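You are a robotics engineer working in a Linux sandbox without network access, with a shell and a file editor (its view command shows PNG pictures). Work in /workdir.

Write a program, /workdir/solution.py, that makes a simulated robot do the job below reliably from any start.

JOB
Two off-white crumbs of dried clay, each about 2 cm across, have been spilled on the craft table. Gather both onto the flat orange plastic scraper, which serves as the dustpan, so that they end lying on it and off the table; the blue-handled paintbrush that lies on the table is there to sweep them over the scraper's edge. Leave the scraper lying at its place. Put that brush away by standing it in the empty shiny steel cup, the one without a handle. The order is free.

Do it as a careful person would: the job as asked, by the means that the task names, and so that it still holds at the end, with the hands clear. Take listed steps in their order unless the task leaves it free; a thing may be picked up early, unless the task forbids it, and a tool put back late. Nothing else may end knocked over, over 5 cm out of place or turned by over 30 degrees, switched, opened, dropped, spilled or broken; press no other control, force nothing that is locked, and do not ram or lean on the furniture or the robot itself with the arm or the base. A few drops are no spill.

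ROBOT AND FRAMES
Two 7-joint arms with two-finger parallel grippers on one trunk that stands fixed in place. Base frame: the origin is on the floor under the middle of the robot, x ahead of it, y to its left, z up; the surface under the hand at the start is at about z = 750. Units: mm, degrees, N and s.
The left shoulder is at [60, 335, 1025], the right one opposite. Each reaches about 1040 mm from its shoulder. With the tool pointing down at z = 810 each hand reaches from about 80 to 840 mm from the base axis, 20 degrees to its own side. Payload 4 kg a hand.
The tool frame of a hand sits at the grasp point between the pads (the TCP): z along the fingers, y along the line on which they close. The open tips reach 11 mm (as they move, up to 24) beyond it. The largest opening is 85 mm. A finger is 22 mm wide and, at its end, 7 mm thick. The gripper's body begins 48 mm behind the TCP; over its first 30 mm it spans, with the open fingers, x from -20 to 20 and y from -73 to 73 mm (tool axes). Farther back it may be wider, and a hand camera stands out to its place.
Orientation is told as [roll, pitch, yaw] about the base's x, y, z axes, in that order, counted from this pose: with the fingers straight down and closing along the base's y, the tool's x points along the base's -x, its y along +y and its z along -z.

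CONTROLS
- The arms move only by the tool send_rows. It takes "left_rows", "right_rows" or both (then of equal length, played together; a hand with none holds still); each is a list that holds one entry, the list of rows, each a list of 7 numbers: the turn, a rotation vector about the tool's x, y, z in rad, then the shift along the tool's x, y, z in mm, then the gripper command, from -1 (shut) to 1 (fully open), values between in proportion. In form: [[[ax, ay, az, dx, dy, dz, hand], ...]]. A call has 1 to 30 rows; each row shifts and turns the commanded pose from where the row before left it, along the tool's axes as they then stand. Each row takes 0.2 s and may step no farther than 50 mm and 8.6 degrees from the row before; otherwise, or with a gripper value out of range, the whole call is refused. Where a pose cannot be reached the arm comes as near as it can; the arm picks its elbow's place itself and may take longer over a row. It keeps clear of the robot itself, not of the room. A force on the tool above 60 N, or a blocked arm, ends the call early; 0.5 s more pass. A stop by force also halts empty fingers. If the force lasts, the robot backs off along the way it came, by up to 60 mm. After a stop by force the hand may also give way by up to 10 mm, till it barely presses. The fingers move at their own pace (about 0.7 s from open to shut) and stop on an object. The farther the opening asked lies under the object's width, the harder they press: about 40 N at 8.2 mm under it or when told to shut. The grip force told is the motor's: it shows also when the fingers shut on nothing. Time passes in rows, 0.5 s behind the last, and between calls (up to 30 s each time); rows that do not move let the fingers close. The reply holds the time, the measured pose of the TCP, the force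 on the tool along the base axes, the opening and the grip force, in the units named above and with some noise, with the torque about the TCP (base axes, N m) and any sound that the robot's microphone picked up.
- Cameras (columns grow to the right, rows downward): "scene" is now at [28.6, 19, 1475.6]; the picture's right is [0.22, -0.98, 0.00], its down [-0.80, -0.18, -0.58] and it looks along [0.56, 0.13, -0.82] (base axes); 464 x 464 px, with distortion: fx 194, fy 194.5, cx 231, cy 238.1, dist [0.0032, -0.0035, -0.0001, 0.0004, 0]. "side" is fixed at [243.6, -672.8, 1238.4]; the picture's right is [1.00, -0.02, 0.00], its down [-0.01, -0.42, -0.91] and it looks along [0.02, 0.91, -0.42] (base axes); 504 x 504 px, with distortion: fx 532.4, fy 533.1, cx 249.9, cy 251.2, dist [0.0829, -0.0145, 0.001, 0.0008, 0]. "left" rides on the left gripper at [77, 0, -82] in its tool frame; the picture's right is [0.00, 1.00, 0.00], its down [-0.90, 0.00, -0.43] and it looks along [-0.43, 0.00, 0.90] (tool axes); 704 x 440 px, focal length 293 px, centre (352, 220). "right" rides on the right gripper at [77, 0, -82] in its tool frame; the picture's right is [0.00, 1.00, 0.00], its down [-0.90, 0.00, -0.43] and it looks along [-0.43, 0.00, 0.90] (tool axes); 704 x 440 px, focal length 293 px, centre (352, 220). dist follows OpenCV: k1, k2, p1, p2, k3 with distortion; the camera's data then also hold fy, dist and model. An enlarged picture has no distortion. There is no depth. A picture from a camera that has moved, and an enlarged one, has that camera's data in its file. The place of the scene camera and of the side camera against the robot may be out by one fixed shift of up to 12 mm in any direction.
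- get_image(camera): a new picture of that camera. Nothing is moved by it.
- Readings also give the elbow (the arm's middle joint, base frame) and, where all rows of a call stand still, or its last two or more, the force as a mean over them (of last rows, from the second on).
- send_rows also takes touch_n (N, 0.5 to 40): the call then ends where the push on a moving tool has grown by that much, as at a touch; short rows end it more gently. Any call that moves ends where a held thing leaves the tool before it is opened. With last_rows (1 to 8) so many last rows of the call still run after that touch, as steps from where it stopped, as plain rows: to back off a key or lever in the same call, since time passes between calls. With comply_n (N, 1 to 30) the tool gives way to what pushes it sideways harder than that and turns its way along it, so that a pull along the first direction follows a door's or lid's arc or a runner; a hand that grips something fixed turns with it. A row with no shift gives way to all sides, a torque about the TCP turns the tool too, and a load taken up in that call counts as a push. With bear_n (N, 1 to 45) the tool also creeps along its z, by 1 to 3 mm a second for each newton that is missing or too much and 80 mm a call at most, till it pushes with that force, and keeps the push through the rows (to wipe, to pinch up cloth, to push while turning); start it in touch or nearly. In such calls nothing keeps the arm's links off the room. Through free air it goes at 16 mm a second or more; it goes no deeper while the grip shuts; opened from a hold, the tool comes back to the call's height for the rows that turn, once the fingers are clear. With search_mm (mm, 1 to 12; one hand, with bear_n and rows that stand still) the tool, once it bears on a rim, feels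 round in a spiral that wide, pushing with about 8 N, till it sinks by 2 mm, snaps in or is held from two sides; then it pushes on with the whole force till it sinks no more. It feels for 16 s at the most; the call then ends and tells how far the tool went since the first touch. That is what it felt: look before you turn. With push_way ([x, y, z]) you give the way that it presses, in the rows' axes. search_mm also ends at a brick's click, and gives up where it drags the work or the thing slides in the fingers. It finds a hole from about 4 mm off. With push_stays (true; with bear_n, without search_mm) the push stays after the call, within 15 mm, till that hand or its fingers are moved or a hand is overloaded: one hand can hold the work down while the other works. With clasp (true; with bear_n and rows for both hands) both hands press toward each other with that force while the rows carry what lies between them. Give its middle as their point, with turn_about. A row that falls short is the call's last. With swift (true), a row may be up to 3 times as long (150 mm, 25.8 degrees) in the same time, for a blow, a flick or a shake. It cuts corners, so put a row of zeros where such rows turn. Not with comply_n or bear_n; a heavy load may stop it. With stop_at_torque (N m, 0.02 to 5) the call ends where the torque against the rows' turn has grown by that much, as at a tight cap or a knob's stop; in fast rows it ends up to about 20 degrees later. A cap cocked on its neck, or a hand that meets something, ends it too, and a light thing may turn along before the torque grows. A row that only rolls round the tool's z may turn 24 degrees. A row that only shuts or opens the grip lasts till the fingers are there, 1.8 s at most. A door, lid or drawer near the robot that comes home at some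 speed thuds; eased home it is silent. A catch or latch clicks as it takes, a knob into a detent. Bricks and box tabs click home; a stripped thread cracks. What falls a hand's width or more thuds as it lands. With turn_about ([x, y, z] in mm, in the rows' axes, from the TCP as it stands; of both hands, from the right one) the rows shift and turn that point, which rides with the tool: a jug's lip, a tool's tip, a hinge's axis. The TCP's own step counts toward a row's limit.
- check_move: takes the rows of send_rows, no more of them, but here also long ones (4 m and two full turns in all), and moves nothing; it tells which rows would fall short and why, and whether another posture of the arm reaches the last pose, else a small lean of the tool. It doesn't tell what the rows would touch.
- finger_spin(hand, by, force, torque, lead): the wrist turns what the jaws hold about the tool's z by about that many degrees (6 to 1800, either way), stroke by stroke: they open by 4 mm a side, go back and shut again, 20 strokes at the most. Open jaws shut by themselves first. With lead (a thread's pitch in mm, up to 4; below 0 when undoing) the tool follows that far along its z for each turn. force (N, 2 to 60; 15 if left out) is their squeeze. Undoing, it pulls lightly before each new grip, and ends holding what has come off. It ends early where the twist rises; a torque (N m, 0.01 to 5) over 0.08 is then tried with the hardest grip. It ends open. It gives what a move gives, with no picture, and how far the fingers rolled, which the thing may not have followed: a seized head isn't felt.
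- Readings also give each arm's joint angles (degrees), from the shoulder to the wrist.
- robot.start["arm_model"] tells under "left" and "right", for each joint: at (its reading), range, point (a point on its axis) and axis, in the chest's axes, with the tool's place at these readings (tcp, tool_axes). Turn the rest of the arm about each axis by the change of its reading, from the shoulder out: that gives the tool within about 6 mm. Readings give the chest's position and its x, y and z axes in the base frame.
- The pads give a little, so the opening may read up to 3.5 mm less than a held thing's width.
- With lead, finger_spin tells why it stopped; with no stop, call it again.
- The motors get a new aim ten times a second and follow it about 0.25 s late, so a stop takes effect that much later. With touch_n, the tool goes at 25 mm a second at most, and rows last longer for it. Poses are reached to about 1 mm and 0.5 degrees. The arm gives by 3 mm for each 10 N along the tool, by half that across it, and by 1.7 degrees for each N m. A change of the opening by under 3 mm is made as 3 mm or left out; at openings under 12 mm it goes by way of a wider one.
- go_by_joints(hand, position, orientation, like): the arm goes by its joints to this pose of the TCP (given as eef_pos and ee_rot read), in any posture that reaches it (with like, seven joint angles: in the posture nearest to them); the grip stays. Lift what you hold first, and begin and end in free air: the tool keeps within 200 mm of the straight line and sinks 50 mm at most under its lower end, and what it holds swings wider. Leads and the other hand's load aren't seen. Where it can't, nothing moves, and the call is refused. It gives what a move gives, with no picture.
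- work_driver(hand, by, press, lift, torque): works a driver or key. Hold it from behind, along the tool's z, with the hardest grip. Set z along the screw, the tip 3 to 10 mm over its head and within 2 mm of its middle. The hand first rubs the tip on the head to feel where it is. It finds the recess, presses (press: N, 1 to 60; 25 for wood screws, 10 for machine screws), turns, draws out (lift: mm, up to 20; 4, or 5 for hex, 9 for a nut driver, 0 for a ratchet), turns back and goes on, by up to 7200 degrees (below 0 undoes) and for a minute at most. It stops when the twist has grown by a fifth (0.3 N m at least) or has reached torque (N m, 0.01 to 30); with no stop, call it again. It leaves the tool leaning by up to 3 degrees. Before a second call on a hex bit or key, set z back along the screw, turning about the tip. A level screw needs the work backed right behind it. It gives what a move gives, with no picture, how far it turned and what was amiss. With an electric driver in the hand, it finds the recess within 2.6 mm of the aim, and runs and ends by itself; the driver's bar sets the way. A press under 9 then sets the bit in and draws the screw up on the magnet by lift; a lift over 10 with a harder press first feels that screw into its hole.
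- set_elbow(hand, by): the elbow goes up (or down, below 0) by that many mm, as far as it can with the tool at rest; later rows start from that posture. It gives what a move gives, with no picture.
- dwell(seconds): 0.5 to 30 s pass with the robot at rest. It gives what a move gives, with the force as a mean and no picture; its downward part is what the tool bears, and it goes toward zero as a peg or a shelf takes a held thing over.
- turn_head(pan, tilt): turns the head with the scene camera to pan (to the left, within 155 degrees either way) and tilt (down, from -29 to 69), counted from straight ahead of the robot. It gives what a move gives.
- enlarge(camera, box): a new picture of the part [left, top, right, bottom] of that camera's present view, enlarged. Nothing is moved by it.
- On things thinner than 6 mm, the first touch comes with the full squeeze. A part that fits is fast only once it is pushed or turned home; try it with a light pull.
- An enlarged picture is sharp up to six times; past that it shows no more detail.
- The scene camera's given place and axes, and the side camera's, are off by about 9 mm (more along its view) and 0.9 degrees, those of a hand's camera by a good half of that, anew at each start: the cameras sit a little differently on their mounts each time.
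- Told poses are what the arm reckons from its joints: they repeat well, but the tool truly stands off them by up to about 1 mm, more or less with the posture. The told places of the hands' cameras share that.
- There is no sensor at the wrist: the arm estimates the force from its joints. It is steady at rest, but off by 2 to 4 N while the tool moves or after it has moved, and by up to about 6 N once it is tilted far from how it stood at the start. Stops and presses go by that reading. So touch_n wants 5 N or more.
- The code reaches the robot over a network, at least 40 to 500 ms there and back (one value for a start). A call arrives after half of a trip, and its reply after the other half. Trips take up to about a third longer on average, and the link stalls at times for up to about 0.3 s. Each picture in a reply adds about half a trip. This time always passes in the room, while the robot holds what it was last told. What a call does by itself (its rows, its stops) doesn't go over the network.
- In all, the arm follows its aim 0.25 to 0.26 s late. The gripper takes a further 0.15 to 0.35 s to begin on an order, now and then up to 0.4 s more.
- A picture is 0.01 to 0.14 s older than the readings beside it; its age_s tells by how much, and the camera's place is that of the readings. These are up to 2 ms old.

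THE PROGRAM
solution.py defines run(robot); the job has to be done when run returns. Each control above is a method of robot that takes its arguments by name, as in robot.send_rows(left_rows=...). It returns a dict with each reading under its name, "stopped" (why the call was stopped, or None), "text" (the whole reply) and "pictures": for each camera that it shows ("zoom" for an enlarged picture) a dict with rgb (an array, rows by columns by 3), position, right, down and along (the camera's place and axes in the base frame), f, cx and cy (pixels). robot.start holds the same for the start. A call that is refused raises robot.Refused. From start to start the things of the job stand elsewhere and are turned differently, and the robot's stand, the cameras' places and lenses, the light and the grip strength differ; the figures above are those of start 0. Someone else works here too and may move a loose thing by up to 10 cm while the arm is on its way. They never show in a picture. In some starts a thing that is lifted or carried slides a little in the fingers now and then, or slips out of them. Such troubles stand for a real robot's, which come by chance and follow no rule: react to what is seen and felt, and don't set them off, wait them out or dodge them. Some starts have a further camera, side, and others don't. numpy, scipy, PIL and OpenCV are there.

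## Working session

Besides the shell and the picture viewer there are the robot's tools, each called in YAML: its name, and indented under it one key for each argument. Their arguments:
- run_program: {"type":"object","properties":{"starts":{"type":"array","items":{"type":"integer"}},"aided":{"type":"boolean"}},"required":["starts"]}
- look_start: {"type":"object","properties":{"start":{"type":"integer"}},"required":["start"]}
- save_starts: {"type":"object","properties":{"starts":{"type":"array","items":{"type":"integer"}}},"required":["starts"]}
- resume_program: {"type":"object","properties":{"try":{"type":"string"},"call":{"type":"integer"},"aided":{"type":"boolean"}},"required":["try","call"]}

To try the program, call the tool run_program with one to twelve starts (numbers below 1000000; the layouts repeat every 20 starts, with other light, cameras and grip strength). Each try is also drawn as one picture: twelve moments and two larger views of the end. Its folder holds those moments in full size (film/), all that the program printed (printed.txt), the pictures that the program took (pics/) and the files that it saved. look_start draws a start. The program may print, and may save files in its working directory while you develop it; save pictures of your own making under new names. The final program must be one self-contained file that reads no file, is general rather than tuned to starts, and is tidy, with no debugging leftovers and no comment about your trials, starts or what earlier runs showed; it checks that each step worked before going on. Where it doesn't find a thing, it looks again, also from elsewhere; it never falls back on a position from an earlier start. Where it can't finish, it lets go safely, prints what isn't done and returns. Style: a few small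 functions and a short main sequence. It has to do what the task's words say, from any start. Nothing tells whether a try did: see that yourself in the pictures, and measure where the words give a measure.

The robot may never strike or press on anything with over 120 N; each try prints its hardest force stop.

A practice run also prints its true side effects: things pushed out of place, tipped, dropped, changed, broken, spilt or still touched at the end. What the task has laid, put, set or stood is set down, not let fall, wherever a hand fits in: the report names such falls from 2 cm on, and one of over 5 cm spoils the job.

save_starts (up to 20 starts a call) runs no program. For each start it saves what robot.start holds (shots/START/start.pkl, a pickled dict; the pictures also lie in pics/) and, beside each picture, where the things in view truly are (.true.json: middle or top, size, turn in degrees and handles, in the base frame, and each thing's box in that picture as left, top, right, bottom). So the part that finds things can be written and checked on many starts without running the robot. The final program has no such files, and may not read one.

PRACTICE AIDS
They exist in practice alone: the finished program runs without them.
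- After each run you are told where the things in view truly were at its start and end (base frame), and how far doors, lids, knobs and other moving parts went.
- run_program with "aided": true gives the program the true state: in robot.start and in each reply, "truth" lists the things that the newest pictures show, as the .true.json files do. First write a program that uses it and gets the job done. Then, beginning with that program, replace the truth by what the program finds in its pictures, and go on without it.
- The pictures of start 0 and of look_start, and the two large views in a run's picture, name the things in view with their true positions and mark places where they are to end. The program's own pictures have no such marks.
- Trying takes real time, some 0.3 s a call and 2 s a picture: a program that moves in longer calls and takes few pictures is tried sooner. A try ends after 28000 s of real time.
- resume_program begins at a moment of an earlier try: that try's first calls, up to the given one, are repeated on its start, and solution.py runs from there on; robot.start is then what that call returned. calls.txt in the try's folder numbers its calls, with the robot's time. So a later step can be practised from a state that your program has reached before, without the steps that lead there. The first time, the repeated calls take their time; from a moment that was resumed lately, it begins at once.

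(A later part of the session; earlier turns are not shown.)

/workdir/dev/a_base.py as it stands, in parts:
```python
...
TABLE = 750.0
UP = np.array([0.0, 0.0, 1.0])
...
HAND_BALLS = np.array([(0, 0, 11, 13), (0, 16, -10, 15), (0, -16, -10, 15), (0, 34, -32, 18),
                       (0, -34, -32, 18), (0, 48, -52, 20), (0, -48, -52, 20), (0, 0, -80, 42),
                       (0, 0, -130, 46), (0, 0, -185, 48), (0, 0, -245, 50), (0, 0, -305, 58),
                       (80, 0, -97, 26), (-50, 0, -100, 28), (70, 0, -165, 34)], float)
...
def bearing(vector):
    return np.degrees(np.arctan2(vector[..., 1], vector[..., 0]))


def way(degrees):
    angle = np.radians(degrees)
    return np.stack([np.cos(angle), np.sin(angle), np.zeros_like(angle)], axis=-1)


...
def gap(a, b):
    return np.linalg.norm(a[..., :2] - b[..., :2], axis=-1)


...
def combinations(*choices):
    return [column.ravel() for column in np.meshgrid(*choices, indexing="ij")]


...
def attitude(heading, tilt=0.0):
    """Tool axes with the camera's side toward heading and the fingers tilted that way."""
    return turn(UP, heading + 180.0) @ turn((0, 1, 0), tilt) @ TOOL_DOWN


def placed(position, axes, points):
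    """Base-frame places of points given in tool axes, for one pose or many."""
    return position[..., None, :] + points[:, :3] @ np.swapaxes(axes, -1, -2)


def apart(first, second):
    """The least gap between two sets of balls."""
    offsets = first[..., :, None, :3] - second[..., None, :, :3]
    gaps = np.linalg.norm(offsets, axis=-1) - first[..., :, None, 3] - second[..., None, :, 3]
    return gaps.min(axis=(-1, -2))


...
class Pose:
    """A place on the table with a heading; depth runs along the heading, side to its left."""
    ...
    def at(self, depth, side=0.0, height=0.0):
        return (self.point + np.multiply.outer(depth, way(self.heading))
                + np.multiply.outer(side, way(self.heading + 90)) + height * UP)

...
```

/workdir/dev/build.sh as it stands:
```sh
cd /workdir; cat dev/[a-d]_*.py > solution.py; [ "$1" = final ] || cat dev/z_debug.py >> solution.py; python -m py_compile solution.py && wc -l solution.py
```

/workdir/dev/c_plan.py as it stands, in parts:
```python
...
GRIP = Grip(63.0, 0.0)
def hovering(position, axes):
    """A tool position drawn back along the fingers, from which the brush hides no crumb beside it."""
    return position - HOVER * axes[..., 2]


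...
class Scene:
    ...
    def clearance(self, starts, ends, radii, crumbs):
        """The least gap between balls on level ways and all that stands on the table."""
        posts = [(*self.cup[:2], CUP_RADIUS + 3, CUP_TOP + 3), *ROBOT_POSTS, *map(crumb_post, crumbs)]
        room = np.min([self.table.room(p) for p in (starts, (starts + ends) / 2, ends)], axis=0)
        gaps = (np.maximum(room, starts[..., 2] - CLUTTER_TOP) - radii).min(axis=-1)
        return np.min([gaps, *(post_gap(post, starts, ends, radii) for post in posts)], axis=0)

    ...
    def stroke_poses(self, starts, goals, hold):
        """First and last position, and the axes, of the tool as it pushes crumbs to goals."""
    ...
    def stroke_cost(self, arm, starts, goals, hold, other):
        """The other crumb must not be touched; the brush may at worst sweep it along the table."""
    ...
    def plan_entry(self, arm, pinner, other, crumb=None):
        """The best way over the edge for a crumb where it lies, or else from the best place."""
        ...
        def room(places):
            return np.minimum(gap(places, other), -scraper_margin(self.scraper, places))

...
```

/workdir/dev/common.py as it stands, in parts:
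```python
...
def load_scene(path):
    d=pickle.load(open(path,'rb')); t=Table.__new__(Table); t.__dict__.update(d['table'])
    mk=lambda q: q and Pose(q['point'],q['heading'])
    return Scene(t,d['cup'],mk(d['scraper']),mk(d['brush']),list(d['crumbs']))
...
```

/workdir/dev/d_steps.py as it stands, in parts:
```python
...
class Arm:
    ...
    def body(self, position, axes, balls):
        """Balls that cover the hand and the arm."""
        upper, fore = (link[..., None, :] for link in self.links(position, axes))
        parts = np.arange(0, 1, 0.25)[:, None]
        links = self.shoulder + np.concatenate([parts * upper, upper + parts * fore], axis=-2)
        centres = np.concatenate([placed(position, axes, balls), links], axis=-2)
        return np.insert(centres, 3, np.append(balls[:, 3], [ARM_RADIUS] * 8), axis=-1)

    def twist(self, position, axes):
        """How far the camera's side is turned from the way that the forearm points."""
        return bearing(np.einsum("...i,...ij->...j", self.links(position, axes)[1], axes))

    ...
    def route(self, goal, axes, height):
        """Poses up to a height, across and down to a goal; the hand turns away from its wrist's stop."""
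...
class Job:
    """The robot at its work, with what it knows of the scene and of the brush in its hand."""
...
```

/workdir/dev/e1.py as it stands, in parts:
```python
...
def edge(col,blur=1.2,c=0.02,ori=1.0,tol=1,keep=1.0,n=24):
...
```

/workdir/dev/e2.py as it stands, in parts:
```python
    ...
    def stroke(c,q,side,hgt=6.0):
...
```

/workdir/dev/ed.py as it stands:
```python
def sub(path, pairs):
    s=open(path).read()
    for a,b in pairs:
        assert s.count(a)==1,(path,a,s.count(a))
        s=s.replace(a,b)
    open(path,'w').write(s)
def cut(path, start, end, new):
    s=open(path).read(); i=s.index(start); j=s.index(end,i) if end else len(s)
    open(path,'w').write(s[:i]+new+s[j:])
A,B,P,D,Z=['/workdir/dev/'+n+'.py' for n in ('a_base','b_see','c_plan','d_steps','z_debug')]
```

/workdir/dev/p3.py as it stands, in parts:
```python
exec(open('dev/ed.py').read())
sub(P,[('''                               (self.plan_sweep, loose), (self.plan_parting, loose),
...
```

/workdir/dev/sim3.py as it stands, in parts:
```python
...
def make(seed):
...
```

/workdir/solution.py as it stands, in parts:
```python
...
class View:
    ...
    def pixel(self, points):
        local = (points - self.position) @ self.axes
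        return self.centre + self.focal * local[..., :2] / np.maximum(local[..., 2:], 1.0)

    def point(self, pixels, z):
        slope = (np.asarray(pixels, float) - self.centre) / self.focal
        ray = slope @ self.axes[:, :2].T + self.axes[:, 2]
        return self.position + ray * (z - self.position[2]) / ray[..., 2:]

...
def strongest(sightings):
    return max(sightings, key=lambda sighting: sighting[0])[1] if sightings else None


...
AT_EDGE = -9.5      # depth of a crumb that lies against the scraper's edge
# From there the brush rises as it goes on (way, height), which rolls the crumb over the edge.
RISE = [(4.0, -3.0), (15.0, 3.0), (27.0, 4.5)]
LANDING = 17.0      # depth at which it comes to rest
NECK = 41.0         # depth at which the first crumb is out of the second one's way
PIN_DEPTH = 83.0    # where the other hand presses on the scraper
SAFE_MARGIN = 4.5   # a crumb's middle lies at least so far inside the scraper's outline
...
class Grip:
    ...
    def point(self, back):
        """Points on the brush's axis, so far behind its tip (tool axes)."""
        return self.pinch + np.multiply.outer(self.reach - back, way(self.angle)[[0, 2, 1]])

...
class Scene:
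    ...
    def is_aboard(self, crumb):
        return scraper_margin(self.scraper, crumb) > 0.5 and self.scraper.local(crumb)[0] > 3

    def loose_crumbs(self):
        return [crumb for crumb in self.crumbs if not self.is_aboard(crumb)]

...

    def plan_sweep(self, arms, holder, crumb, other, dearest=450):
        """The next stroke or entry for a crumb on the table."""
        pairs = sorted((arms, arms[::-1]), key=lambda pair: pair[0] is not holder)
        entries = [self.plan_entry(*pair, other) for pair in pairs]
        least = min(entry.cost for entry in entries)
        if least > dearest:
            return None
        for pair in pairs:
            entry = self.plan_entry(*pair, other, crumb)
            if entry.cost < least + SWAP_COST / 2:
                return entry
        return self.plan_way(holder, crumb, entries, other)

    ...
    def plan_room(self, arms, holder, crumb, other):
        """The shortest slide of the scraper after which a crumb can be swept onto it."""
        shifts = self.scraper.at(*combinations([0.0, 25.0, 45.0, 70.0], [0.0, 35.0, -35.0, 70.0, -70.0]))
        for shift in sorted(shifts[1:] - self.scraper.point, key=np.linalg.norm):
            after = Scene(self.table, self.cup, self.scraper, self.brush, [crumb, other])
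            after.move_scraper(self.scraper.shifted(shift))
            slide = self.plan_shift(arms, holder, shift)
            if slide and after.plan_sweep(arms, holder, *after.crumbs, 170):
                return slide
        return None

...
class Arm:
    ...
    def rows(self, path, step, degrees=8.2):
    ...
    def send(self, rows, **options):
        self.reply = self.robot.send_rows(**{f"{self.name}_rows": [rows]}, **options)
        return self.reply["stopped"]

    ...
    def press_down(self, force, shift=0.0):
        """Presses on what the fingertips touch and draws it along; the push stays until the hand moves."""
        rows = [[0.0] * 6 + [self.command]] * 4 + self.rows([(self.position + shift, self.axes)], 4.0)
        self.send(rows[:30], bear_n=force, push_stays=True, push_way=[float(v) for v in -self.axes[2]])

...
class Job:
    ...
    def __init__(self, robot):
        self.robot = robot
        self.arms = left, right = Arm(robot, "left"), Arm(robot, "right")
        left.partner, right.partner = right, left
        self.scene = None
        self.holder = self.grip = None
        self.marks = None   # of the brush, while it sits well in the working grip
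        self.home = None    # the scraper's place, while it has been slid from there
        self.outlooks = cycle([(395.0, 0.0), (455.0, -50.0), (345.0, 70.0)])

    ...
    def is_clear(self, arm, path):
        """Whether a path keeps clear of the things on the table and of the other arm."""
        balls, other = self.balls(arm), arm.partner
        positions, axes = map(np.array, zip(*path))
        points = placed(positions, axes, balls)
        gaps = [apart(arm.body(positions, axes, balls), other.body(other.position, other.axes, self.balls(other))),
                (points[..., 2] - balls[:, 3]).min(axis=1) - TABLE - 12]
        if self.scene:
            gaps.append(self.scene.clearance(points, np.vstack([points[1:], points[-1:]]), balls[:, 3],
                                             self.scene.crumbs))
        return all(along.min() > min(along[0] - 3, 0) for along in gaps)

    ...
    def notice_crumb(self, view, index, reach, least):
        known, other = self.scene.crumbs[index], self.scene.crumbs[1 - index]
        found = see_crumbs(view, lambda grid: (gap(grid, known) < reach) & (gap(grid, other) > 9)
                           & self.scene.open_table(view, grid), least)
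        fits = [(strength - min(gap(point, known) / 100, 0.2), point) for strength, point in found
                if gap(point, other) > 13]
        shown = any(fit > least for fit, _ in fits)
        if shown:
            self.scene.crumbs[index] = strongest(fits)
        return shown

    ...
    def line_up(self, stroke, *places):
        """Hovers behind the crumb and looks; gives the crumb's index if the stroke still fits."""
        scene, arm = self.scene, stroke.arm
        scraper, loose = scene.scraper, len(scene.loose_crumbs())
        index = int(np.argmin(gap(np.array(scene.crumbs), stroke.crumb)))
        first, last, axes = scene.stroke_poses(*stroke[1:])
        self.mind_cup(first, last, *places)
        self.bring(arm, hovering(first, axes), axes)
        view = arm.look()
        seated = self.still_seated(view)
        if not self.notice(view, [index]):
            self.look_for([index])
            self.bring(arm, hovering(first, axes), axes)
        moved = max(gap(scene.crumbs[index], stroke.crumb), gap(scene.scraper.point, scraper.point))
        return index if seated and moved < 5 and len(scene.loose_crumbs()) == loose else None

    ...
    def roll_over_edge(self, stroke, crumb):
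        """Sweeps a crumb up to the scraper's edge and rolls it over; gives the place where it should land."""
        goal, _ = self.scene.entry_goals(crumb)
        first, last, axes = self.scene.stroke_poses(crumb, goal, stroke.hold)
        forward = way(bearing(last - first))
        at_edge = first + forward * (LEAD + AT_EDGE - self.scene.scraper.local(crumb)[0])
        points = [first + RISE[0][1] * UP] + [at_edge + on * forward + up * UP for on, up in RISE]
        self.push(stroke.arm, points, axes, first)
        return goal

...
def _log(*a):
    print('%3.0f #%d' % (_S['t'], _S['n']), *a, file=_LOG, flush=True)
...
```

View /workdir/pics/t21.png

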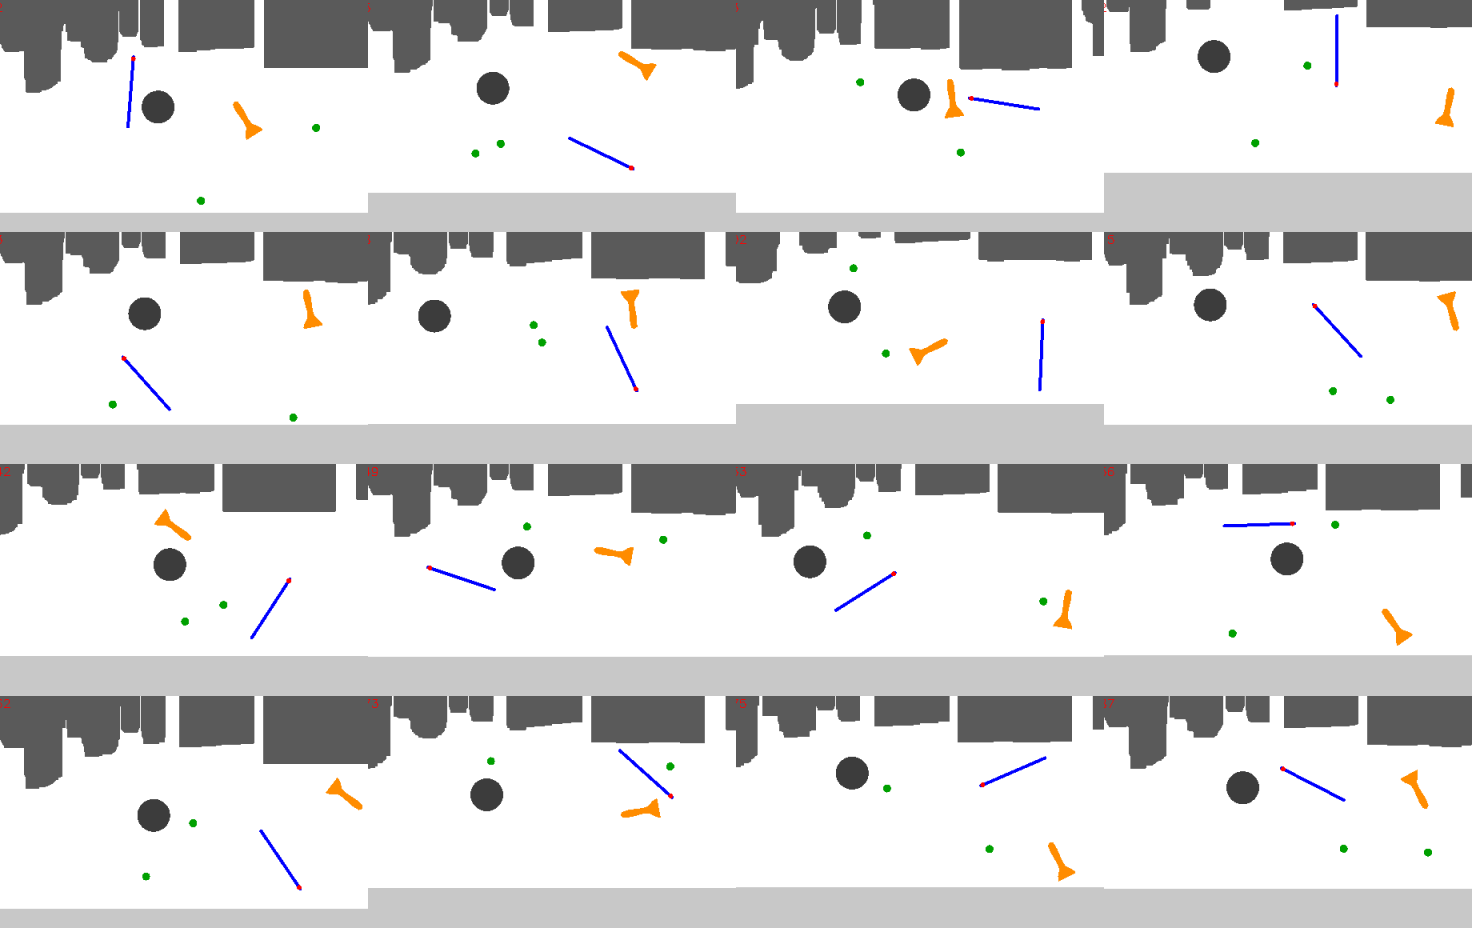

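View /workdir/dev/m1.png

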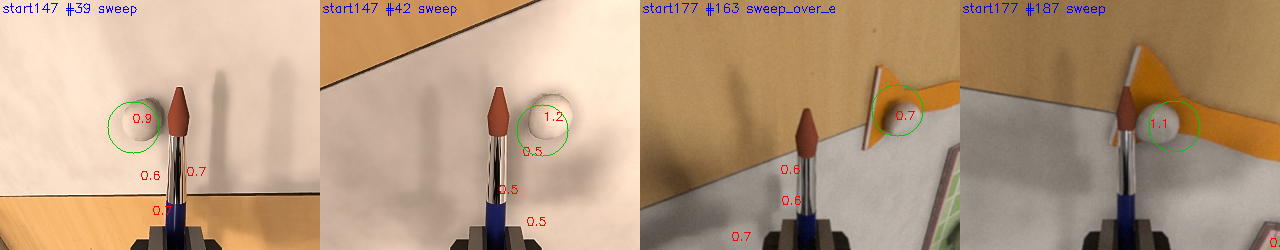

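```bash
cd /workdir && cat > dev/t27.py <<'EOF'
import os; os.environ['OMP_NUM_THREADS']=os.environ['OPENBLAS_NUM_THREADS']='1'
exec(open('/workdir/dev/sim3.py').read())
job=Job(FakeRobot)
for s in (102,149,173,156,35):
    sc=make(s); i=int(np.argmin(gap(np.array(sc.crumbs),sc.cup))); c=sc.crumbs[i]; far=np.array([0,0,0.])
    if s==35: c=sc.scraper.at(-26,-48)
    hs=np.arange(0,360,10.)
    print(s,c,sc.cup)
    for L in (15,30):
      for rolls in ([0,30,-30],[0,20,-20,45,-45]):
        best=np.full(len(hs),np.inf)
        for a in job.arms:
          for hold in zip(*combinations([1,-1],rolls,[21.,9.])):
            best=np.minimum(best,sc.stroke_cost(a,np.broadcast_to(c,(len(hs),3)),c+L*way(hs),hold,far))
        print('  ',L,len(rolls),hs[np.isfinite(best)].astype(int))
EOF
python dev/t27.py
cat > dev/t28.py <<'EOF'
exec(open('dev/common.py').read())
job=Job(FakeRobot); L,R=job.arms; arm=R; pinner=L
sc=job.scene=load_scene('runs/025_start177/scene.pkl'); sc.scraper=Pose(np.array([502,-49,0.])-48.5*way(-7.),-7)
i=0; sc.crumbs[0]=sc.scraper.at(-19,6,7)
e=sc.plan_entry(arm,pinner,sc.crumbs[1],sc.crumbs[0]); job.holder,job.grip=arm,GRIP
first,last,axes=sc.stroke_poses(*e.stroke[1:]); arm.position,arm.axes=hovering(first,axes),axes
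pinner.position,pinner.axes=pinner.rest,attitude(20.*pinner.side)
pinner.reply={**pinner.reply,pinner.name+'_joint angles':[0]*6+[-pinner.side*pinner.twist(pinner.position,pinner.axes)]}
print(e.cost,e.stroke.hold,e.position,e.axes[:,2],bearing(e.axes[:,0]),sc.table.room(e.position))
for h in (155,215,290):
    path=pinner.route(e.position+25*UP,e.axes,TABLE+h); P,A=map(np.array,zip(*path)); pts=placed(P,A,HAND_BALLS)
    print(h,apart(pinner.body(P,A,HAND_BALLS),arm.body(arm.position,arm.axes,GRIP.balls)).round())
    print('  ',sc.clearance(pts,np.vstack([pts[1:],pts[-1:]]),HAND_BALLS[:,3],sc.crumbs).round())
EOF
python dev/t28.py
```

```text
102 [628.2 165.7 757. ] [531.8 187.5 840. ]
   15 3 [ 0 10]
   15 5 [ 0 10]
   30 3 []
   30 5 []
149 [562.4  61.4 757. ] [471.6  83.6 840. ]
   15 3 [  0  10  20 180 190]
   15 5 [  0  10  20 180 190]
   30 3 [ 10 190]
   30 5 [ 10 190]
173 [556.1 151.8 757. ] [472.2 162.  840. ]
   15 3 [ 10  20  30 200]
   15 5 [ 10  20  30 200]
   30 3 [ 20 200]
   30 5 [ 20 200]
156 [ 567.2 -119.2  757. ] [481.6   1.4 840. ]
   15 3 [  0  10  60 130 140 150 160 170 190 350]
   15 5 [  0  10  60  70 130 140 150 180 190 310 320 330 340 350]
   30 3 [170 350]
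   30 5 [  0  70 130 140 150 180 310 320 330]
35 [ 564.6 -297.7  750. ] [498.5 146.7 840. ]
   15 3 [  0  10  20  30  40  50 130 140 150 160 200 210 220 230 300 310 320 330 340 350]
   15 5 [  0  10  20  30  40  50  60 120 130 140 150 160 180 190 200 210 220 230 240 290 300 310 320 330 340 350]
   30 3 [ 30  40  50 130 140 150 160 200 210 220 230 310 320 330]
   30 5 [ 30  40  50  60 120 130 140 150 160 180 190 210 220 230 240 300 310 320 330]
304.3478003809717 [  1. -35.  21.] [535.7 -58.2 777.6] [-0.  -0.2 -1. ] -120.45881058018685 44.75659
155 [228. 228. 228. 228. 228. 228. 228. 228. 227. 217. 191. 166. 143. 124. 108.  98.  94.  98. 104.  95.  94.  77.  68.  69.]
   [126. 120. 114. 108. 102.  96.  90.  85.  93.  92.  96.  92.  86.  80.  79.  67.  57.  51.  43.  30.  26.  14.   0.   0.]
215 [228. 228. 228. 228. 228. 228. 228. 228. 228. 226. 203. 180. 160. 142. 129. 120. 117. 119. 128. 129. 121. 105.  83.  69.  69.]
   [126. 123. 120. 117. 114. 111. 108. 105. 102. 108. 112. 110. 110. 107.  94.  83.  78.  75.  72.  69.  66.  30.  21.   3.   0.]
290 [228. 228. 228. 228. 228. 228. 228. 228. 228. 228. 228. 226. 207. 189. 175. 164. 158. 157. 161. 157. 142. 125. 123. 120. 103.  82.  69.  69.]
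   [126. 141. 141. 141. 141. 141. 141. 141. 141. 141. 141. 141. 141. 141. 141. 141. 141. 141. 141. 141. 141. 141. 102.  62.  30.  21.   2.   0.]
```

```bash
cd /workdir && cat > dev/p4.py <<'EOF'
exec(open('dev/ed.py').read())
sub(P,[('''# From there the brush rises as it goes on (way, height), which rolls the crumb over the edge.
RISE = [(4.0, -3.0), (15.0, 3.0), (27.0, 4.5)]
''','''# From there the brush rises as it goes on (way, height), which rolls the crumb over the edge.
RISE = np.array([(4.0, -3.0), (15.0, 3.0), (27.0, 4.5)])
# In a hand that leans back by 35 degrees the brush gives way upward by itself.
LEANING_RISE = np.array([(4.0, -3.0), (18.5, -1.75), (33.0, -0.5)])
'''),
('dearest=450','dearest=800'),
('''        shifts = self.scraper.at(*combinations([0.0, 25.0, 45.0, 70.0], [0.0, 35.0, -35.0, 70.0, -70.0]))
        for shift in sorted(shifts[1:] - self.scraper.point, key=np.linalg.norm):
''','''        lengths, turns = combinations([40.0, 70.0, 110.0, 150.0], sorted(np.arange(-150.0, 181, 30), key=abs))
        for shift in lengths[:, None] * way(self.scraper.heading + turns):
'''),
('*after.crumbs, 170)','*after.crumbs, 200)'),
])
sub(D,[('along.min() > min(along[0] - 3, 0)','along.min() > min(along[0], 0) - 3'),
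('self.rows([(self.position + shift, self.axes)], 4.0)\n        self.send(rows[:30], bear_n','self.rows([(self.position + shift, self.axes)], 6.0)\n        self.send(rows[:30], bear_n'),
('''        self.outlooks =''','''        self.balks = 0      # how often in a row a stroke was planned anew after a look
        self.outlooks ='''),
('''        return index if seated and moved < 5 and len(scene.loose_crumbs()) == loose else None''',
'''        fits = seated and moved + 5 * (len(scene.loose_crumbs()) != loose) < 5 + 3 * self.balks
        self.balks = 0 if fits else self.balks + 1
        return index if fits else None'''),
('''        points = [first + RISE[0][1] * UP] + [at_edge + on * forward + up * UP for on, up in RISE]
''','''        rise = RISE + (LEANING_RISE - RISE) * max(-stroke.hold[0] * stroke.hold[1] / 35, 0)
        points = [first + rise[0, 1] * UP] + [at_edge + on * forward + up * UP for on, up in rise]
'''),
('''            self.scene.crumbs[index] = strongest(fits)
''','''            point = strongest(fits)
            self.scene.crumbs[index] = view.point(view.pixel(point), point[2] + 2 * self.scene.is_aboard(point))
'''),
])
EOF
python dev/p4.py; cat > dev/y_variants.py <<'EOF'


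# ======== development: entry variants
import random as _random, time as _time
_random.seed(_time.time_ns())
_V = {'std': RISE, 'short': np.array([(4.0, -3.0), (13.0, -0.5), (24.0, 1.0)]), 'flat': np.array([(4.0, -3.0), (16.0, -1.75), (28.0, -0.5)])}
_roll = Job.roll_over_edge
def _roll2(self, stroke, crumb):
    global RISE
    k = _random.choice(list(_V)); RISE = _V[k]; _log('   VARIANT', k)
    return _roll(self, stroke, crumb)
Job.roll_over_edge = _roll2
EOF
sh dev/build.sh && cat dev/y_variants.py >> solution.py && python -c "import solution"; (time python dev/sim3.py 22,35,43,52,73,78,115,142,153,156,162,175,187) > dev/sim3.out 2>&1 &
```

```text
1599 solution.py
```

run_program:
  starts: [140,142,143,144,145,146,148,149,150,153,158,159]

```text
start 140: the program ran to its end; ended at 316 s after 207 calls; force stops 0; side effects: none; picture: runs/026_start140/film.png
truly, at the start (base frame, mm): blue paintbrush middle [463.0, 31.0, 754.0], turned -80.0 degrees; clay crumb middle [350.0, 45.0, 757.0], turned -141.0 degrees; orange plastic scraper middle [351.0, -141.0, 751.0], turned 57.0 degrees; clay crumb middle [344.0, 93.0, 756.0], turned -99.0 degrees; steel tool cup middle [475.0, 196.0, 795.0], turned -116.0 degrees
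truly, at the end (base frame, mm): blue paintbrush middle [460.0, 225.0, 837.0], turned 120.0 degrees; clay crumb middle [353.0, -144.0, 759.0], turned 105.0 degrees; orange plastic scraper middle [353.0, -141.0, 751.0], turned 59.0 degrees; clay crumb middle [340.0, -168.0, 758.0], turned -166.0 degrees; steel tool cup middle [475.0, 196.0, 795.0], turned -116.0 degrees; pink needle tool middle [350.0, 649.0, 753.0], turned 90.0 degrees; clear clay press plate middle [568.0, 625.0, 767.0], turned 98.0 degrees; grey work tile middle [600.0, -600.0, 753.0], turned 85.0 degrees; patterned mug middle [570.0, 464.0, 797.0], turned 150.0 degrees; unpainted puppy figurine middle [638.0, -450.0, 776.0], turned 100.0 degrees; thick wire coil middle [692.0, 682.0, 755.0], turned 90.0 degrees; sealed white clay pack middle [681.0, 520.0, 757.0]
truly, parts that move: long-nose pliers handle turns from 0 (shut) to 14 (open) degrees: -0 at the start, -0 to -0 on the way, -0 at the end

start 142: the program ran to its end; ended at 420 s after 238 calls; force stops 0; side effects: none; picture: runs/026_start142/film.png
truly, at the start (base frame, mm): blue paintbrush middle [576.0, 43.0, 754.0], turned 101.0 degrees; clay crumb middle [309.0, 91.0, 757.0], turned 108.0 degrees; orange plastic scraper middle [380.0, -281.0, 751.0], turned -41.0 degrees; clay crumb middle [351.0, 143.0, 756.0], turned -150.0 degrees; steel tool cup middle [505.0, 199.0, 795.0], turned -3.0 degrees; peach clay ball middle [662.0, 310.0, 765.0]; crumpled tissue middle [682.0, 176.0, 760.0]; small wire coil middle [664.0, 308.0, 755.0], turned 90.0 degrees; white clay disc middle [698.0, 233.0, 754.0]; patterned mug middle [570.0, 463.0, 797.0], turned 150.0 degrees; red clay punch middle [678.0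, 366.0, 763.0], turned 90.0 degrees; yellow clay punch middle [673.0, 378.0, 763.0], turned 90.0 degrees; small clear box middle [675.0, 372.0, 759.0], turned 125.0 degrees; short pink modelling tool middle [744.0, 312.0, 754.0], turned 96.0 degrees; spray button middle [849.0, 258.0, 849.0], slid to -0.0 (shut 0.0, open 4.0); clay berry pot middle [663.0, -228.0, 775.0], turned 170.0 degrees
truly, at the end (base frame, mm): blue paintbrush middle [511.0, 231.0, 837.0], turned 75.0 degrees; clay crumb middle [381.0, -281.0, 759.0], turned 10.0 degrees; orange plastic scraper middle [384.0, -285.0, 751.0], turned -40.0 degrees; clay crumb middle [358.0, -265.0, 758.0], turned -169.0 degrees; steel tool cup middle [505.0, 200.0, 795.0], turned -3.0 degrees; pink needle tool middle [350.0, 649.0, 753.0], turned 90.0 degrees; clear clay press plate middle [568.0, 625.0, 767.0], turned 98.0 degrees; grey work tile middle [600.0, -600.0, 753.0], turned 85.0 degrees; patterned mug middle [570.0, 463.0, 797.0], turned 150.0 degrees; unpainted puppy figurine middle [638.0, -450.0, 776.0], turned 100.0 degrees; thick wire coil middle [692.0, 682.0, 755.0], turned 90.0 degrees; sealed white clay pack middle [682.0, 519.0, 757.0]
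truly, parts that move: spray button slides from 0 (shut) to 4 (open) mm: -0 at the start, -0 to -0 on the way, -0 at the end; long-nose pliers handle turns from 0 (shut) to 14 (open) degrees: -0 at the start, -0 to -0 on the way, -0 at the end

start 143: the program ran to its end; ended at 361 s after 231 calls; force stops 0; side effects: none; picture: runs/026_start143/film.png
truly, at the start (base frame, mm): blue paintbrush middle [361.0, 157.0, 754.0], turned 102.0 degrees; clay crumb middle [402.0, -7.0, 757.0], turned -130.0 degrees; orange plastic scraper middle [351.0, -318.0, 751.0], turned 134.0 degrees; clay crumb middle [523.0, -52.0, 756.0], turned 60.0 degrees; steel tool cup middle [462.0, 167.0, 795.0], turned -9.0 degrees; clay berry pot middle [613.0, -328.0, 775.0], turned 170.0 degrees; clay pebble pot middle [619.0, -384.0, 775.0], turned 130.0 degrees; checked drying tray middle [610.0, -340.0, 754.0], turned 90.0 degrees; clay flower pot middle [625.0, -440.0, 775.0], turned 90.0 degrees; patterned mug middle [520.0, 364.0, 797.0], turned 150.0 degrees; peach clay ball middle [612.0, 211.0, 765.0]; black saucepan middle [755.0, -121.0, 817.0], turned -36.0 degrees; small wire coil middle [614.0, 208.0, 755.0], turned 90.0 degrees; red clay punch middle [627.0, 266.0, 763.0], turned 90.0 degrees; yellow clay punch middle [622.0, 278.0, 763.0], turned 90.0 degrees; small clear box middle [625.0, 272.0, 759.0], turned 125.0 degrees
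truly, at the end (base frame, mm): blue paintbrush middle [452.0, 186.0, 825.0], turned 120.0 degrees; clay crumb middle [375.0, -343.0, 759.0], turned -168.0 degrees; orange plastic scraper middle [352.0, -318.0, 751.0], turned 133.0 degrees; clay crumb middle [362.0, -327.0, 758.0], turned 10.0 degrees; steel tool cup middle [462.0, 167.0, 795.0], turned -9.0 degrees; pink needle tool middle [300.0, 549.0, 753.0], turned 90.0 degrees; clear clay press plate middle [518.0, 525.0, 767.0], turned 98.0 degrees; grey work tile middle [550.0, -700.0, 753.0], turned 85.0 degrees; unpainted puppy figurine middle [588.0, -550.0, 776.0], turned 100.0 degrees; white paint tube middle [540.0, 798.0, 751.0], turned 85.0 degrees; sky blue paint tube middle [579.0, 798.0, 751.0], turned 85.0 degrees; thick wire coil middle [642.0, 582.0, 755.0], turned 90.0 degrees; patterned mug middle [520.0, 364.0, 797.0], turned 150.0 degrees; cobalt paint tube middle [617.0, 798.0, 751.0], turned 85.0 degrees; clay flower pot middle [625.0, -440.0, 775.0], turned 90.0 degrees; lemon paint tube middle [540.0, 921.0, 751.0], turned 85.0 degrees
truly, parts that move: long-nose pliers handle turns from 0 (shut) to 14 (open) degrees: -0 at the start, -0 to -0 on the way, -0 at the end; round-nose pliers handle turns from 0 (shut) to 17 (open) degrees: -0 at the start, -0 to -0 on the way, -0 at the end

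start 144: the program ran to its end; ended at 397 s after 234 calls; force stops 0; side effects: none; picture: runs/026_start144/film.png
truly, at the start (base frame, mm): blue paintbrush middle [577.0, 6.0, 754.0], turned 70.0 degrees; clay crumb middle [314.0, 57.0, 757.0], turned 78.0 degrees; orange plastic scraper middle [436.0, -269.0, 751.0], turned 164.0 degrees; clay crumb middle [423.0, -140.0, 756.0], turned -125.0 degrees; steel tool cup middle [494.0, 225.0, 795.0], turned 20.0 degrees; clay berry pot middle [663.0, -228.0, 775.0], turned 170.0 degrees; crumpled tissue middle [682.0, 176.0, 760.0]; clay pebble pot middle [669.0, -284.0, 775.0], turned 130.0 degrees; checked drying tray middle [660.0, -240.0, 754.0], turned 90.0 degrees; peach clay ball middle [662.0, 311.0, 765.0]; white clay disc middle [698.0, 233.0, 754.0]; small wire coil middle [664.0, 308.0, 755.0], turned 90.0 degrees; clay flower pot middle [675.0, -340.0, 775.0], turned 90.0 degrees
truly, at the end (base frame, mm): blue paintbrush middle [483.0, 243.0, 825.0], turned 121.0 degrees; clay crumb middle [463.0, -276.0, 759.0], turned 45.0 degrees; orange plastic scraper middle [436.0, -269.0, 751.0], turned 164.0 degrees; clay crumb middle [444.0, -272.0, 758.0], turned -117.0 degrees; steel tool cup middle [494.0, 225.0, 795.0], turned 20.0 degrees; pink needle tool middle [350.0, 649.0, 753.0], turned 90.0 degrees; clear clay press plate middle [568.0, 625.0, 767.0], turned 98.0 degrees; grey work tile middle [600.0, -600.0, 753.0], turned 85.0 degrees; patterned mug middle [570.0, 464.0, 797.0], turned 150.0 degrees; unpainted puppy figurine middle [638.0, -450.0, 776.0], turned 100.0 degrees; thick wire coil middle [692.0, 682.0, 755.0], turned 90.0 degrees
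truly, parts that move: long-nose pliers handle turns from 0 (shut) to 14 (open) degrees: -0 at the start, -0 to -0 on the way, -0 at the end

start 145: the program ran to its end; ended at 374 s after 238 calls; force stops 0; side effects: none; picture: runs/026_start145/film.png
truly, at the start (base frame, mm): blue paintbrush middle [279.0, 219.0, 754.0], turned 120.0 degrees; clay crumb middle [392.0, 72.0, 757.0], turned -134.0 degrees; orange plastic scraper middle [344.0, -42.0, 751.0], turned 161.0 degrees; clay crumb middle [297.0, -143.0, 756.0], turned -104.0 degrees; steel tool cup middle [415.0, 193.0, 795.0], turned 90.0 degrees; patterned mug middle [520.0, 463.0, 797.0], turned 150.0 degrees; peach clay ball middle [612.0, 310.0, 765.0]; clay berry pot middle [613.0, -228.0, 775.0], turned 170.0 degrees; small wire coil middle [614.0, 308.0, 755.0], turned 90.0 degrees; yellow clay punch middle [623.0, 378.0, 763.0], turned 90.0 degrees; red clay punch middle [628.0, 366.0, 763.0], turned 90.0 degrees; small clear box middle [625.0, 372.0, 759.0], turned 125.0 degrees; checked drying tray middle [610.0, -240.0, 754.0], turned 90.0 degrees; clay pebble pot middle [619.0, -284.0, 775.0], turned 130.0 degrees; white clay disc middle [648.0, 233.0, 754.0]; crumpled tissue middle [632.0, 176.0, 760.0]
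truly, at the end (base frame, mm): blue paintbrush middle [391.0, 214.0, 837.0], turned 135.0 degrees; clay crumb middle [349.0, -43.0, 759.0], turned 177.0 degrees; orange plastic scraper middle [343.0, -43.0, 751.0], turned 162.0 degrees; clay crumb middle [373.0, -55.0, 758.0], turned -168.0 degrees; steel tool cup middle [415.0, 193.0, 795.0], turned 89.0 degrees; pink needle tool middle [300.0, 649.0, 753.0], turned 90.0 degrees; clear clay press plate middle [518.0, 625.0, 767.0], turned 98.0 degrees; grey work tile middle [550.0, -600.0, 753.0], turned 85.0 degrees; patterned mug middle [520.0, 463.0, 797.0], turned 150.0 degrees; unpainted puppy figurine middle [588.0, -450.0, 776.0], turned 100.0 degrees; thick wire coil middle [642.0, 682.0, 755.0], turned 90.0 degrees; sealed white clay pack middle [632.0, 519.0, 757.0]; white paint tube middle [540.0, 898.0, 751.0], turned 85.0 degrees; sky blue paint tube middle [579.0, 898.0, 751.0], turned 85.0 degrees
truly, parts that move: long-nose pliers handle turns from 0 (shut) to 14 (open) degrees: -0 at the start, -0 to -0 on the way, -0 at the end

start 146: the program ran to its end; ended at 504 s after 281 calls; force stops 0; side effects: none; picture: runs/026_start146/film.png
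truly, at the start (base frame, mm): blue paintbrush middle [366.0, 219.0, 754.0], turned 97.0 degrees; clay crumb middle [238.0, 38.0, 757.0], turned 176.0 degrees; orange plastic scraper middle [278.0, -201.0, 751.0], turned -18.0 degrees; clay crumb middle [268.0, 128.0, 756.0], turned 148.0 degrees; steel tool cup middle [475.0, 248.0, 795.0], turned 131.0 degrees; patterned mug middle [520.0, 413.0, 797.0], turned 150.0 degrees; peach clay ball middle [612.0, 260.0, 765.0]; yellow clay punch middle [623.0, 328.0, 763.0], turned 90.0 degrees; red clay punch middle [628.0, 316.0, 763.0], turned 90.0 degrees; small clear box middle [625.0, 322.0, 759.0], turned 125.0 degrees; small wire coil middle [614.0, 258.0, 755.0], turned 90.0 degrees
truly, at the end (base frame, mm): blue paintbrush middle [484.0, 278.0, 837.0], turned 75.0 degrees; clay crumb middle [282.0, -206.0, 759.0], turned 13.0 degrees; orange plastic scraper middle [289.0, -209.0, 751.0], turned -12.0 degrees; clay crumb middle [258.0, -197.0, 758.0], turned 47.0 degrees; steel tool cup middle [475.0, 248.0, 795.0], turned 131.0 degrees; pink needle tool middle [300.0, 599.0, 753.0], turned 90.0 degrees; clear clay press plate middle [518.0, 575.0, 767.0], turned 98.0 degrees; grey work tile middle [550.0, -650.0, 753.0], turned 85.0 degrees; unpainted puppy figurine middle [588.0, -500.0, 776.0], turned 100.0 degrees; patterned mug middle [520.0, 413.0, 797.0], turned 150.0 degrees; white paint tube middle [540.0, 848.0, 751.0], turned 85.0 degrees; thick wire coil middle [642.0, 632.0, 755.0], turned 90.0 degrees; sky blue paint tube middle [579.0, 848.0, 751.0], turned 85.0 degrees; sealed white clay pack middle [632.0, 469.0, 757.0]; cobalt paint tube middle [618.0, 848.0, 751.0], turned 85.0 degrees
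truly, parts that move: long-nose pliers handle turns from 0 (shut) to 14 (open) degrees: -0 at the start, -0 to -0 on the way, -0 at the end; spray button slides from 0 (shut) to 4 (open) mm: -0 at the start, -0 to -0 on the way, -0 at the end

start 148: the program ran to its end; ended at 259 s after 158 calls; force stops 0; side effects: none; picture: runs/026_start148/film.png
truly, at the start (base frame, mm): blue paintbrush middle [450.0, -129.0, 754.0], turned -103.0 degrees; clay crumb middle [298.0, -102.0, 757.0], turned -81.0 degrees; orange plastic scraper middle [310.0, 32.0, 751.0], turned 56.0 degrees; clay crumb middle [277.0, -56.0, 756.0], turned -54.0 degrees; steel tool cup middle [507.0, 177.0, 795.0], turned 26.0 degrees; crumpled tissue middle [682.0, 176.0, 760.0]; peach clay ball middle [662.0, 310.0, 765.0]; clay berry pot middle [663.0, -228.0, 775.0], turned 170.0 degrees; white clay disc middle [698.0, 233.0, 754.0]; small wire coil middle [664.0, 308.0, 755.0], turned 90.0 degrees; clay pebble pot middle [669.0, -284.0, 775.0], turned 130.0 degrees; checked drying tray middle [660.0, -240.0, 754.0], turned 90.0 degrees; patterned mug middle [570.0, 463.0, 797.0], turned 150.0 degrees; red clay punch middle [678.0, 366.0, 763.0], turned 90.0 degrees; black saucepan middle [805.0, -21.0, 817.0], turned -36.0 degrees; clay flower pot middle [675.0, -340.0, 775.0], turned 90.0 degrees
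truly, at the end (base frame, mm): blue paintbrush middle [494.0, 194.0, 825.0], turned 123.0 degrees; clay crumb middle [299.0, 11.0, 759.0], turned -51.0 degrees; orange plastic scraper middle [315.0, 39.0, 751.0], turned 55.0 degrees; clay crumb middle [310.0, 33.0, 758.0], turned -63.0 degrees; steel tool cup middle [507.0, 177.0, 795.0], turned 26.0 degrees; pink needle tool middle [350.0, 649.0, 753.0], turned 90.0 degrees; clear clay press plate middle [568.0, 625.0, 767.0], turned 98.0 degrees; grey work tile middle [600.0, -600.0, 753.0], turned 85.0 degrees; patterned mug middle [570.0, 463.0, 797.0], turned 150.0 degrees; unpainted puppy figurine middle [638.0, -450.0, 776.0], turned 100.0 degrees; thick wire coil middle [692.0, 682.0, 755.0], turned 90.0 degrees; sealed white clay pack middle [682.0, 519.0, 757.0]

start 149: the program ran to its end; ended at 660 s after 470 calls; force stops 0; side effects: none; picture: runs/026_start149/film.png
truly, at the start (base frame, mm): blue paintbrush middle [501.0, 82.0, 754.0], turned 118.0 degrees; clay crumb middle [559.0, -24.0, 757.0], turned 49.0 degrees; orange plastic scraper middle [344.0, 122.0, 751.0], turned 137.0 degrees; clay crumb middle [493.0, -54.0, 756.0], turned 172.0 degrees; steel tool cup middle [529.0, 253.0, 795.0], turned -117.0 degrees; clay berry pot middle [663.0, -228.0, 775.0], turned 170.0 degrees; checked drying tray middle [660.0, -240.0, 754.0], turned 90.0 degrees; clay pebble pot middle [669.0, -284.0, 775.0], turned 130.0 degrees; black saucepan middle [805.0, -21.0, 817.0], turned -36.0 degrees
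truly, at the end (base frame, mm): blue paintbrush middle [410.0, 180.0, 754.0], turned 150.0 degrees; clay crumb middle [365.0, 110.0, 759.0], turned 24.0 degrees; orange plastic scraper middle [343.0, 125.0, 751.0], turned 139.0 degrees; clay crumb middle [348.0, 118.0, 758.0], turned 78.0 degrees; steel tool cup middle [529.0, 253.0, 795.0], turned -117.0 degrees; pink needle tool middle [350.0, 649.0, 753.0], turned 90.0 degrees; clear clay press plate middle [568.0, 625.0, 767.0], turned 98.0 degrees; grey work tile middle [600.0, -600.0, 753.0], turned 85.0 degrees; patterned mug middle [570.0, 464.0, 797.0], turned 150.0 degrees; unpainted puppy figurine middle [638.0, -450.0, 776.0], turned 100.0 degrees; thick wire coil middle [692.0, 682.0, 755.0], turned 90.0 degrees
truly, parts that move: long-nose pliers handle turns from 0 (shut) to 14 (open) degrees: -0 at the start, -0 to -0 on the way, -0 at the end
Not done: standing the brush in the cup.

start 150: the program ran to its end; ended at 420 s after 253 calls; force stops 0; side effects: none; picture: runs/026_start150/film.png
truly, at the start (base frame, mm): blue paintbrush middle [432.0, -364.0, 754.0], turned -72.0 degrees; clay crumb middle [360.0, 106.0, 757.0], turned -122.0 degrees; orange plastic scraper middle [272.0, -129.0, 751.0], turned -104.0 degrees; clay crumb middle [288.0, -354.0, 756.0], turned -15.0 degrees; steel tool cup middle [488.0, 199.0, 795.0], turned -123.0 degrees; clay berry pot middle [613.0, -328.0, 775.0], turned 170.0 degrees; clay pebble pot middle [619.0, -384.0, 775.0], turned 130.0 degrees; checked drying tray middle [610.0, -340.0, 754.0], turned 90.0 degrees; clay flower pot middle [625.0, -440.0, 775.0], turned 90.0 degrees; unpainted puppy figurine middle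 [588.0, -550.0, 776.0], turned 100.0 degrees
truly, at the end (base frame, mm): blue paintbrush middle [491.0, 220.0, 825.0], turned 80.0 degrees; clay crumb middle [276.0, -119.0, 759.0], turned 109.0 degrees; orange plastic scraper middle [272.0, -129.0, 751.0], turned -104.0 degrees; clay crumb middle [287.0, -100.0, 759.0], turned -8.0 degrees; steel tool cup middle [488.0, 199.0, 795.0], turned -123.0 degrees; pink needle tool middle [300.0, 549.0, 753.0], turned 90.0 degrees; clear clay press plate middle [518.0, 525.0, 767.0], turned 98.0 degrees; grey work tile middle [550.0, -700.0, 753.0], turned 85.0 degrees; unpainted puppy figurine middle [588.0, -550.0, 776.0], turned 100.0 degrees; white paint tube middle [540.0, 798.0, 751.0], turned 85.0 degrees; sky blue paint tube middle [579.0, 798.0, 751.0], turned 85.0 degrees; thick wire coil middle [642.0, 582.0, 755.0], turned 90.0 degrees; patterned mug middle [520.0, 364.0, 797.0], turned 150.0 degrees; cobalt paint tube middle [617.0, 798.0, 751.0], turned 85.0 degrees; clay flower pot middle [625.0, -440.0, 775.0], turned 90.0 degrees; yellow paint dish middle [695.0, -610.0, 756.0], turned 90.0 degrees
truly, parts that move: long-nose pliers handle turns from 0 (shut) to 14 (open) degrees: -0 at the start, -0 to -0 on the way, -0 at the end; spray button slides from 0 (shut) to 4 (open) mm: -0 at the start, -0 to -0 on the way, -0 at the end

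start 153: the program ran to its end; ended at 308 s after 180 calls; force stops 0; side effects: none; picture: runs/026_start153/film.png
truly, at the start (base frame, mm): blue paintbrush middle [520.0, 33.0, 754.0], turned 6.0 degrees; clay crumb middle [360.0, 139.0, 757.0], turned -133.0 degrees; orange plastic scraper middle [356.0, -123.0, 751.0], turned 114.0 degrees; clay crumb middle [441.0, -156.0, 756.0], turned 87.0 degrees; steel tool cup middle [546.0, 253.0, 795.0], turned -54.0 degrees; patterned mug middle [620.0, 414.0, 797.0], turned 150.0 degrees
truly, at the end (base frame, mm): blue paintbrush middle [542.0, 273.0, 825.0], turned 100.0 degrees; clay crumb middle [364.0, -158.0, 759.0], turned -172.0 degrees; orange plastic scraper middle [356.0, -122.0, 751.0], turned 114.0 degrees; clay crumb middle [357.0, -126.0, 758.0], turned -58.0 degrees; steel tool cup middle [546.0, 253.0, 795.0], turned -54.0 degrees; pink needle tool middle [400.0, 599.0, 753.0], turned 90.0 degrees; clear clay press plate middle [618.0, 575.0, 767.0], turned 98.0 degrees; grey work tile middle [650.0, -650.0, 753.0], turned 85.0 degrees; patterned mug middle [620.0, 414.0, 797.0], turned 150.0 degrees; unpainted puppy figurine middle [688.0, -500.0, 776.0], turned 100.0 degrees
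truly, parts that move: long-nose pliers handle turns from 0 (shut) to 14 (open) degrees: -0 at the start, -0 to -0 on the way, -0 at the end; round-nose pliers handle turns from 0 (shut) to 17 (open) degrees: -0 at the start, -0 to -0 on the way, -0 at the end

start 158: the program ran to its end; ended at 292 s after 211 calls; force stops 0; side effects: none; picture: runs/026_start158/film.png
truly, at the start (base frame, mm): blue paintbrush middle [357.0, 92.0, 754.0], turned -163.0 degrees; clay crumb middle [620.0, -108.0, 757.0], turned 5.0 degrees; orange plastic scraper middle [387.0, -203.0, 751.0], turned 162.0 degrees; clay crumb middle [540.0, -106.0, 756.0], turned -59.0 degrees; steel tool cup middle [578.0, 94.0, 795.0], turned -171.0 degrees; crumpled tissue middle [732.0, 126.0, 760.0]; clay berry pot middle [713.0, -278.0, 775.0], turned 170.0 degrees; peach clay ball middle [712.0, 261.0, 765.0]
truly, at the end (base frame, mm): blue paintbrush middle [606.0, 80.0, 837.0], turned -30.0 degrees; clay crumb middle [415.0, -210.0, 759.0], turned 140.0 degrees; orange plastic scraper middle [387.0, -203.0, 751.0], turned 162.0 degrees; clay crumb middle [394.0, -203.0, 758.0], turned -159.0 degrees; steel tool cup middle [578.0, 94.0, 795.0], turned -171.0 degrees; pink needle tool middle [400.0, 599.0, 753.0], turned 90.0 degrees; clear clay press plate middle [618.0, 575.0, 767.0], turned 98.0 degrees; grey work tile middle [650.0, -650.0, 753.0], turned 85.0 degrees; patterned mug middle [620.0, 414.0, 797.0], turned 150.0 degrees; unpainted puppy figurine middle [688.0, -500.0, 776.0], turned 100.0 degrees

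start 159: the program ran to its end; ended at 418 s after 224 calls; force stops 0; side effects: none; picture: runs/026_start159/film.png
truly, at the start (base frame, mm): blue paintbrush middle [359.0, 141.0, 754.0], turned 91.0 degrees; clay crumb middle [488.0, 199.0, 757.0], turned -147.0 degrees; orange plastic scraper middle [309.0, -187.0, 751.0], turned 123.0 degrees; clay crumb middle [261.0, 92.0, 756.0], turned 123.0 degrees; steel tool cup middle [549.0, 73.0, 795.0], turned 171.0 degrees; patterned mug middle [570.0, 413.0, 797.0], turned 150.0 degrees
truly, at the end (base frame, mm): blue paintbrush middle [567.0, 63.0, 825.0], turned -32.0 degrees; clay crumb middle [330.0, -213.0, 759.0], turned -89.0 degrees; orange plastic scraper middle [307.0, -186.0, 751.0], turned 122.0 degrees; clay crumb middle [309.0, -189.0, 758.0], turned -36.0 degrees; steel tool cup middle [549.0, 73.0, 795.0], turned 171.0 degrees; pink needle tool middle [350.0, 599.0, 753.0], turned 90.0 degrees; clear clay press plate middle [568.0, 575.0, 767.0], turned 98.0 degrees; grey work tile middle [600.0, -650.0, 753.0], turned 85.0 degrees; patterned mug middle [570.0, 413.0, 797.0], turned 150.0 degrees; unpainted puppy figurine middle [638.0, -500.0, 776.0], turned 100.0 degrees; white paint tube middle [590.0, 848.0, 751.0], turned 85.0 degrees; thick wire coil middle [692.0, 632.0, 755.0], turned 90.0 degrees
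truly, parts that move: long-nose pliers handle turns from 0 (shut) to 14 (open) degrees: -0 at the start, -0 to -0 on the way, -0 at the end; spray button slides from 0 (shut) to 4 (open) mm: -0 at the start, -0 to -0 on the way, -0 at the end
```

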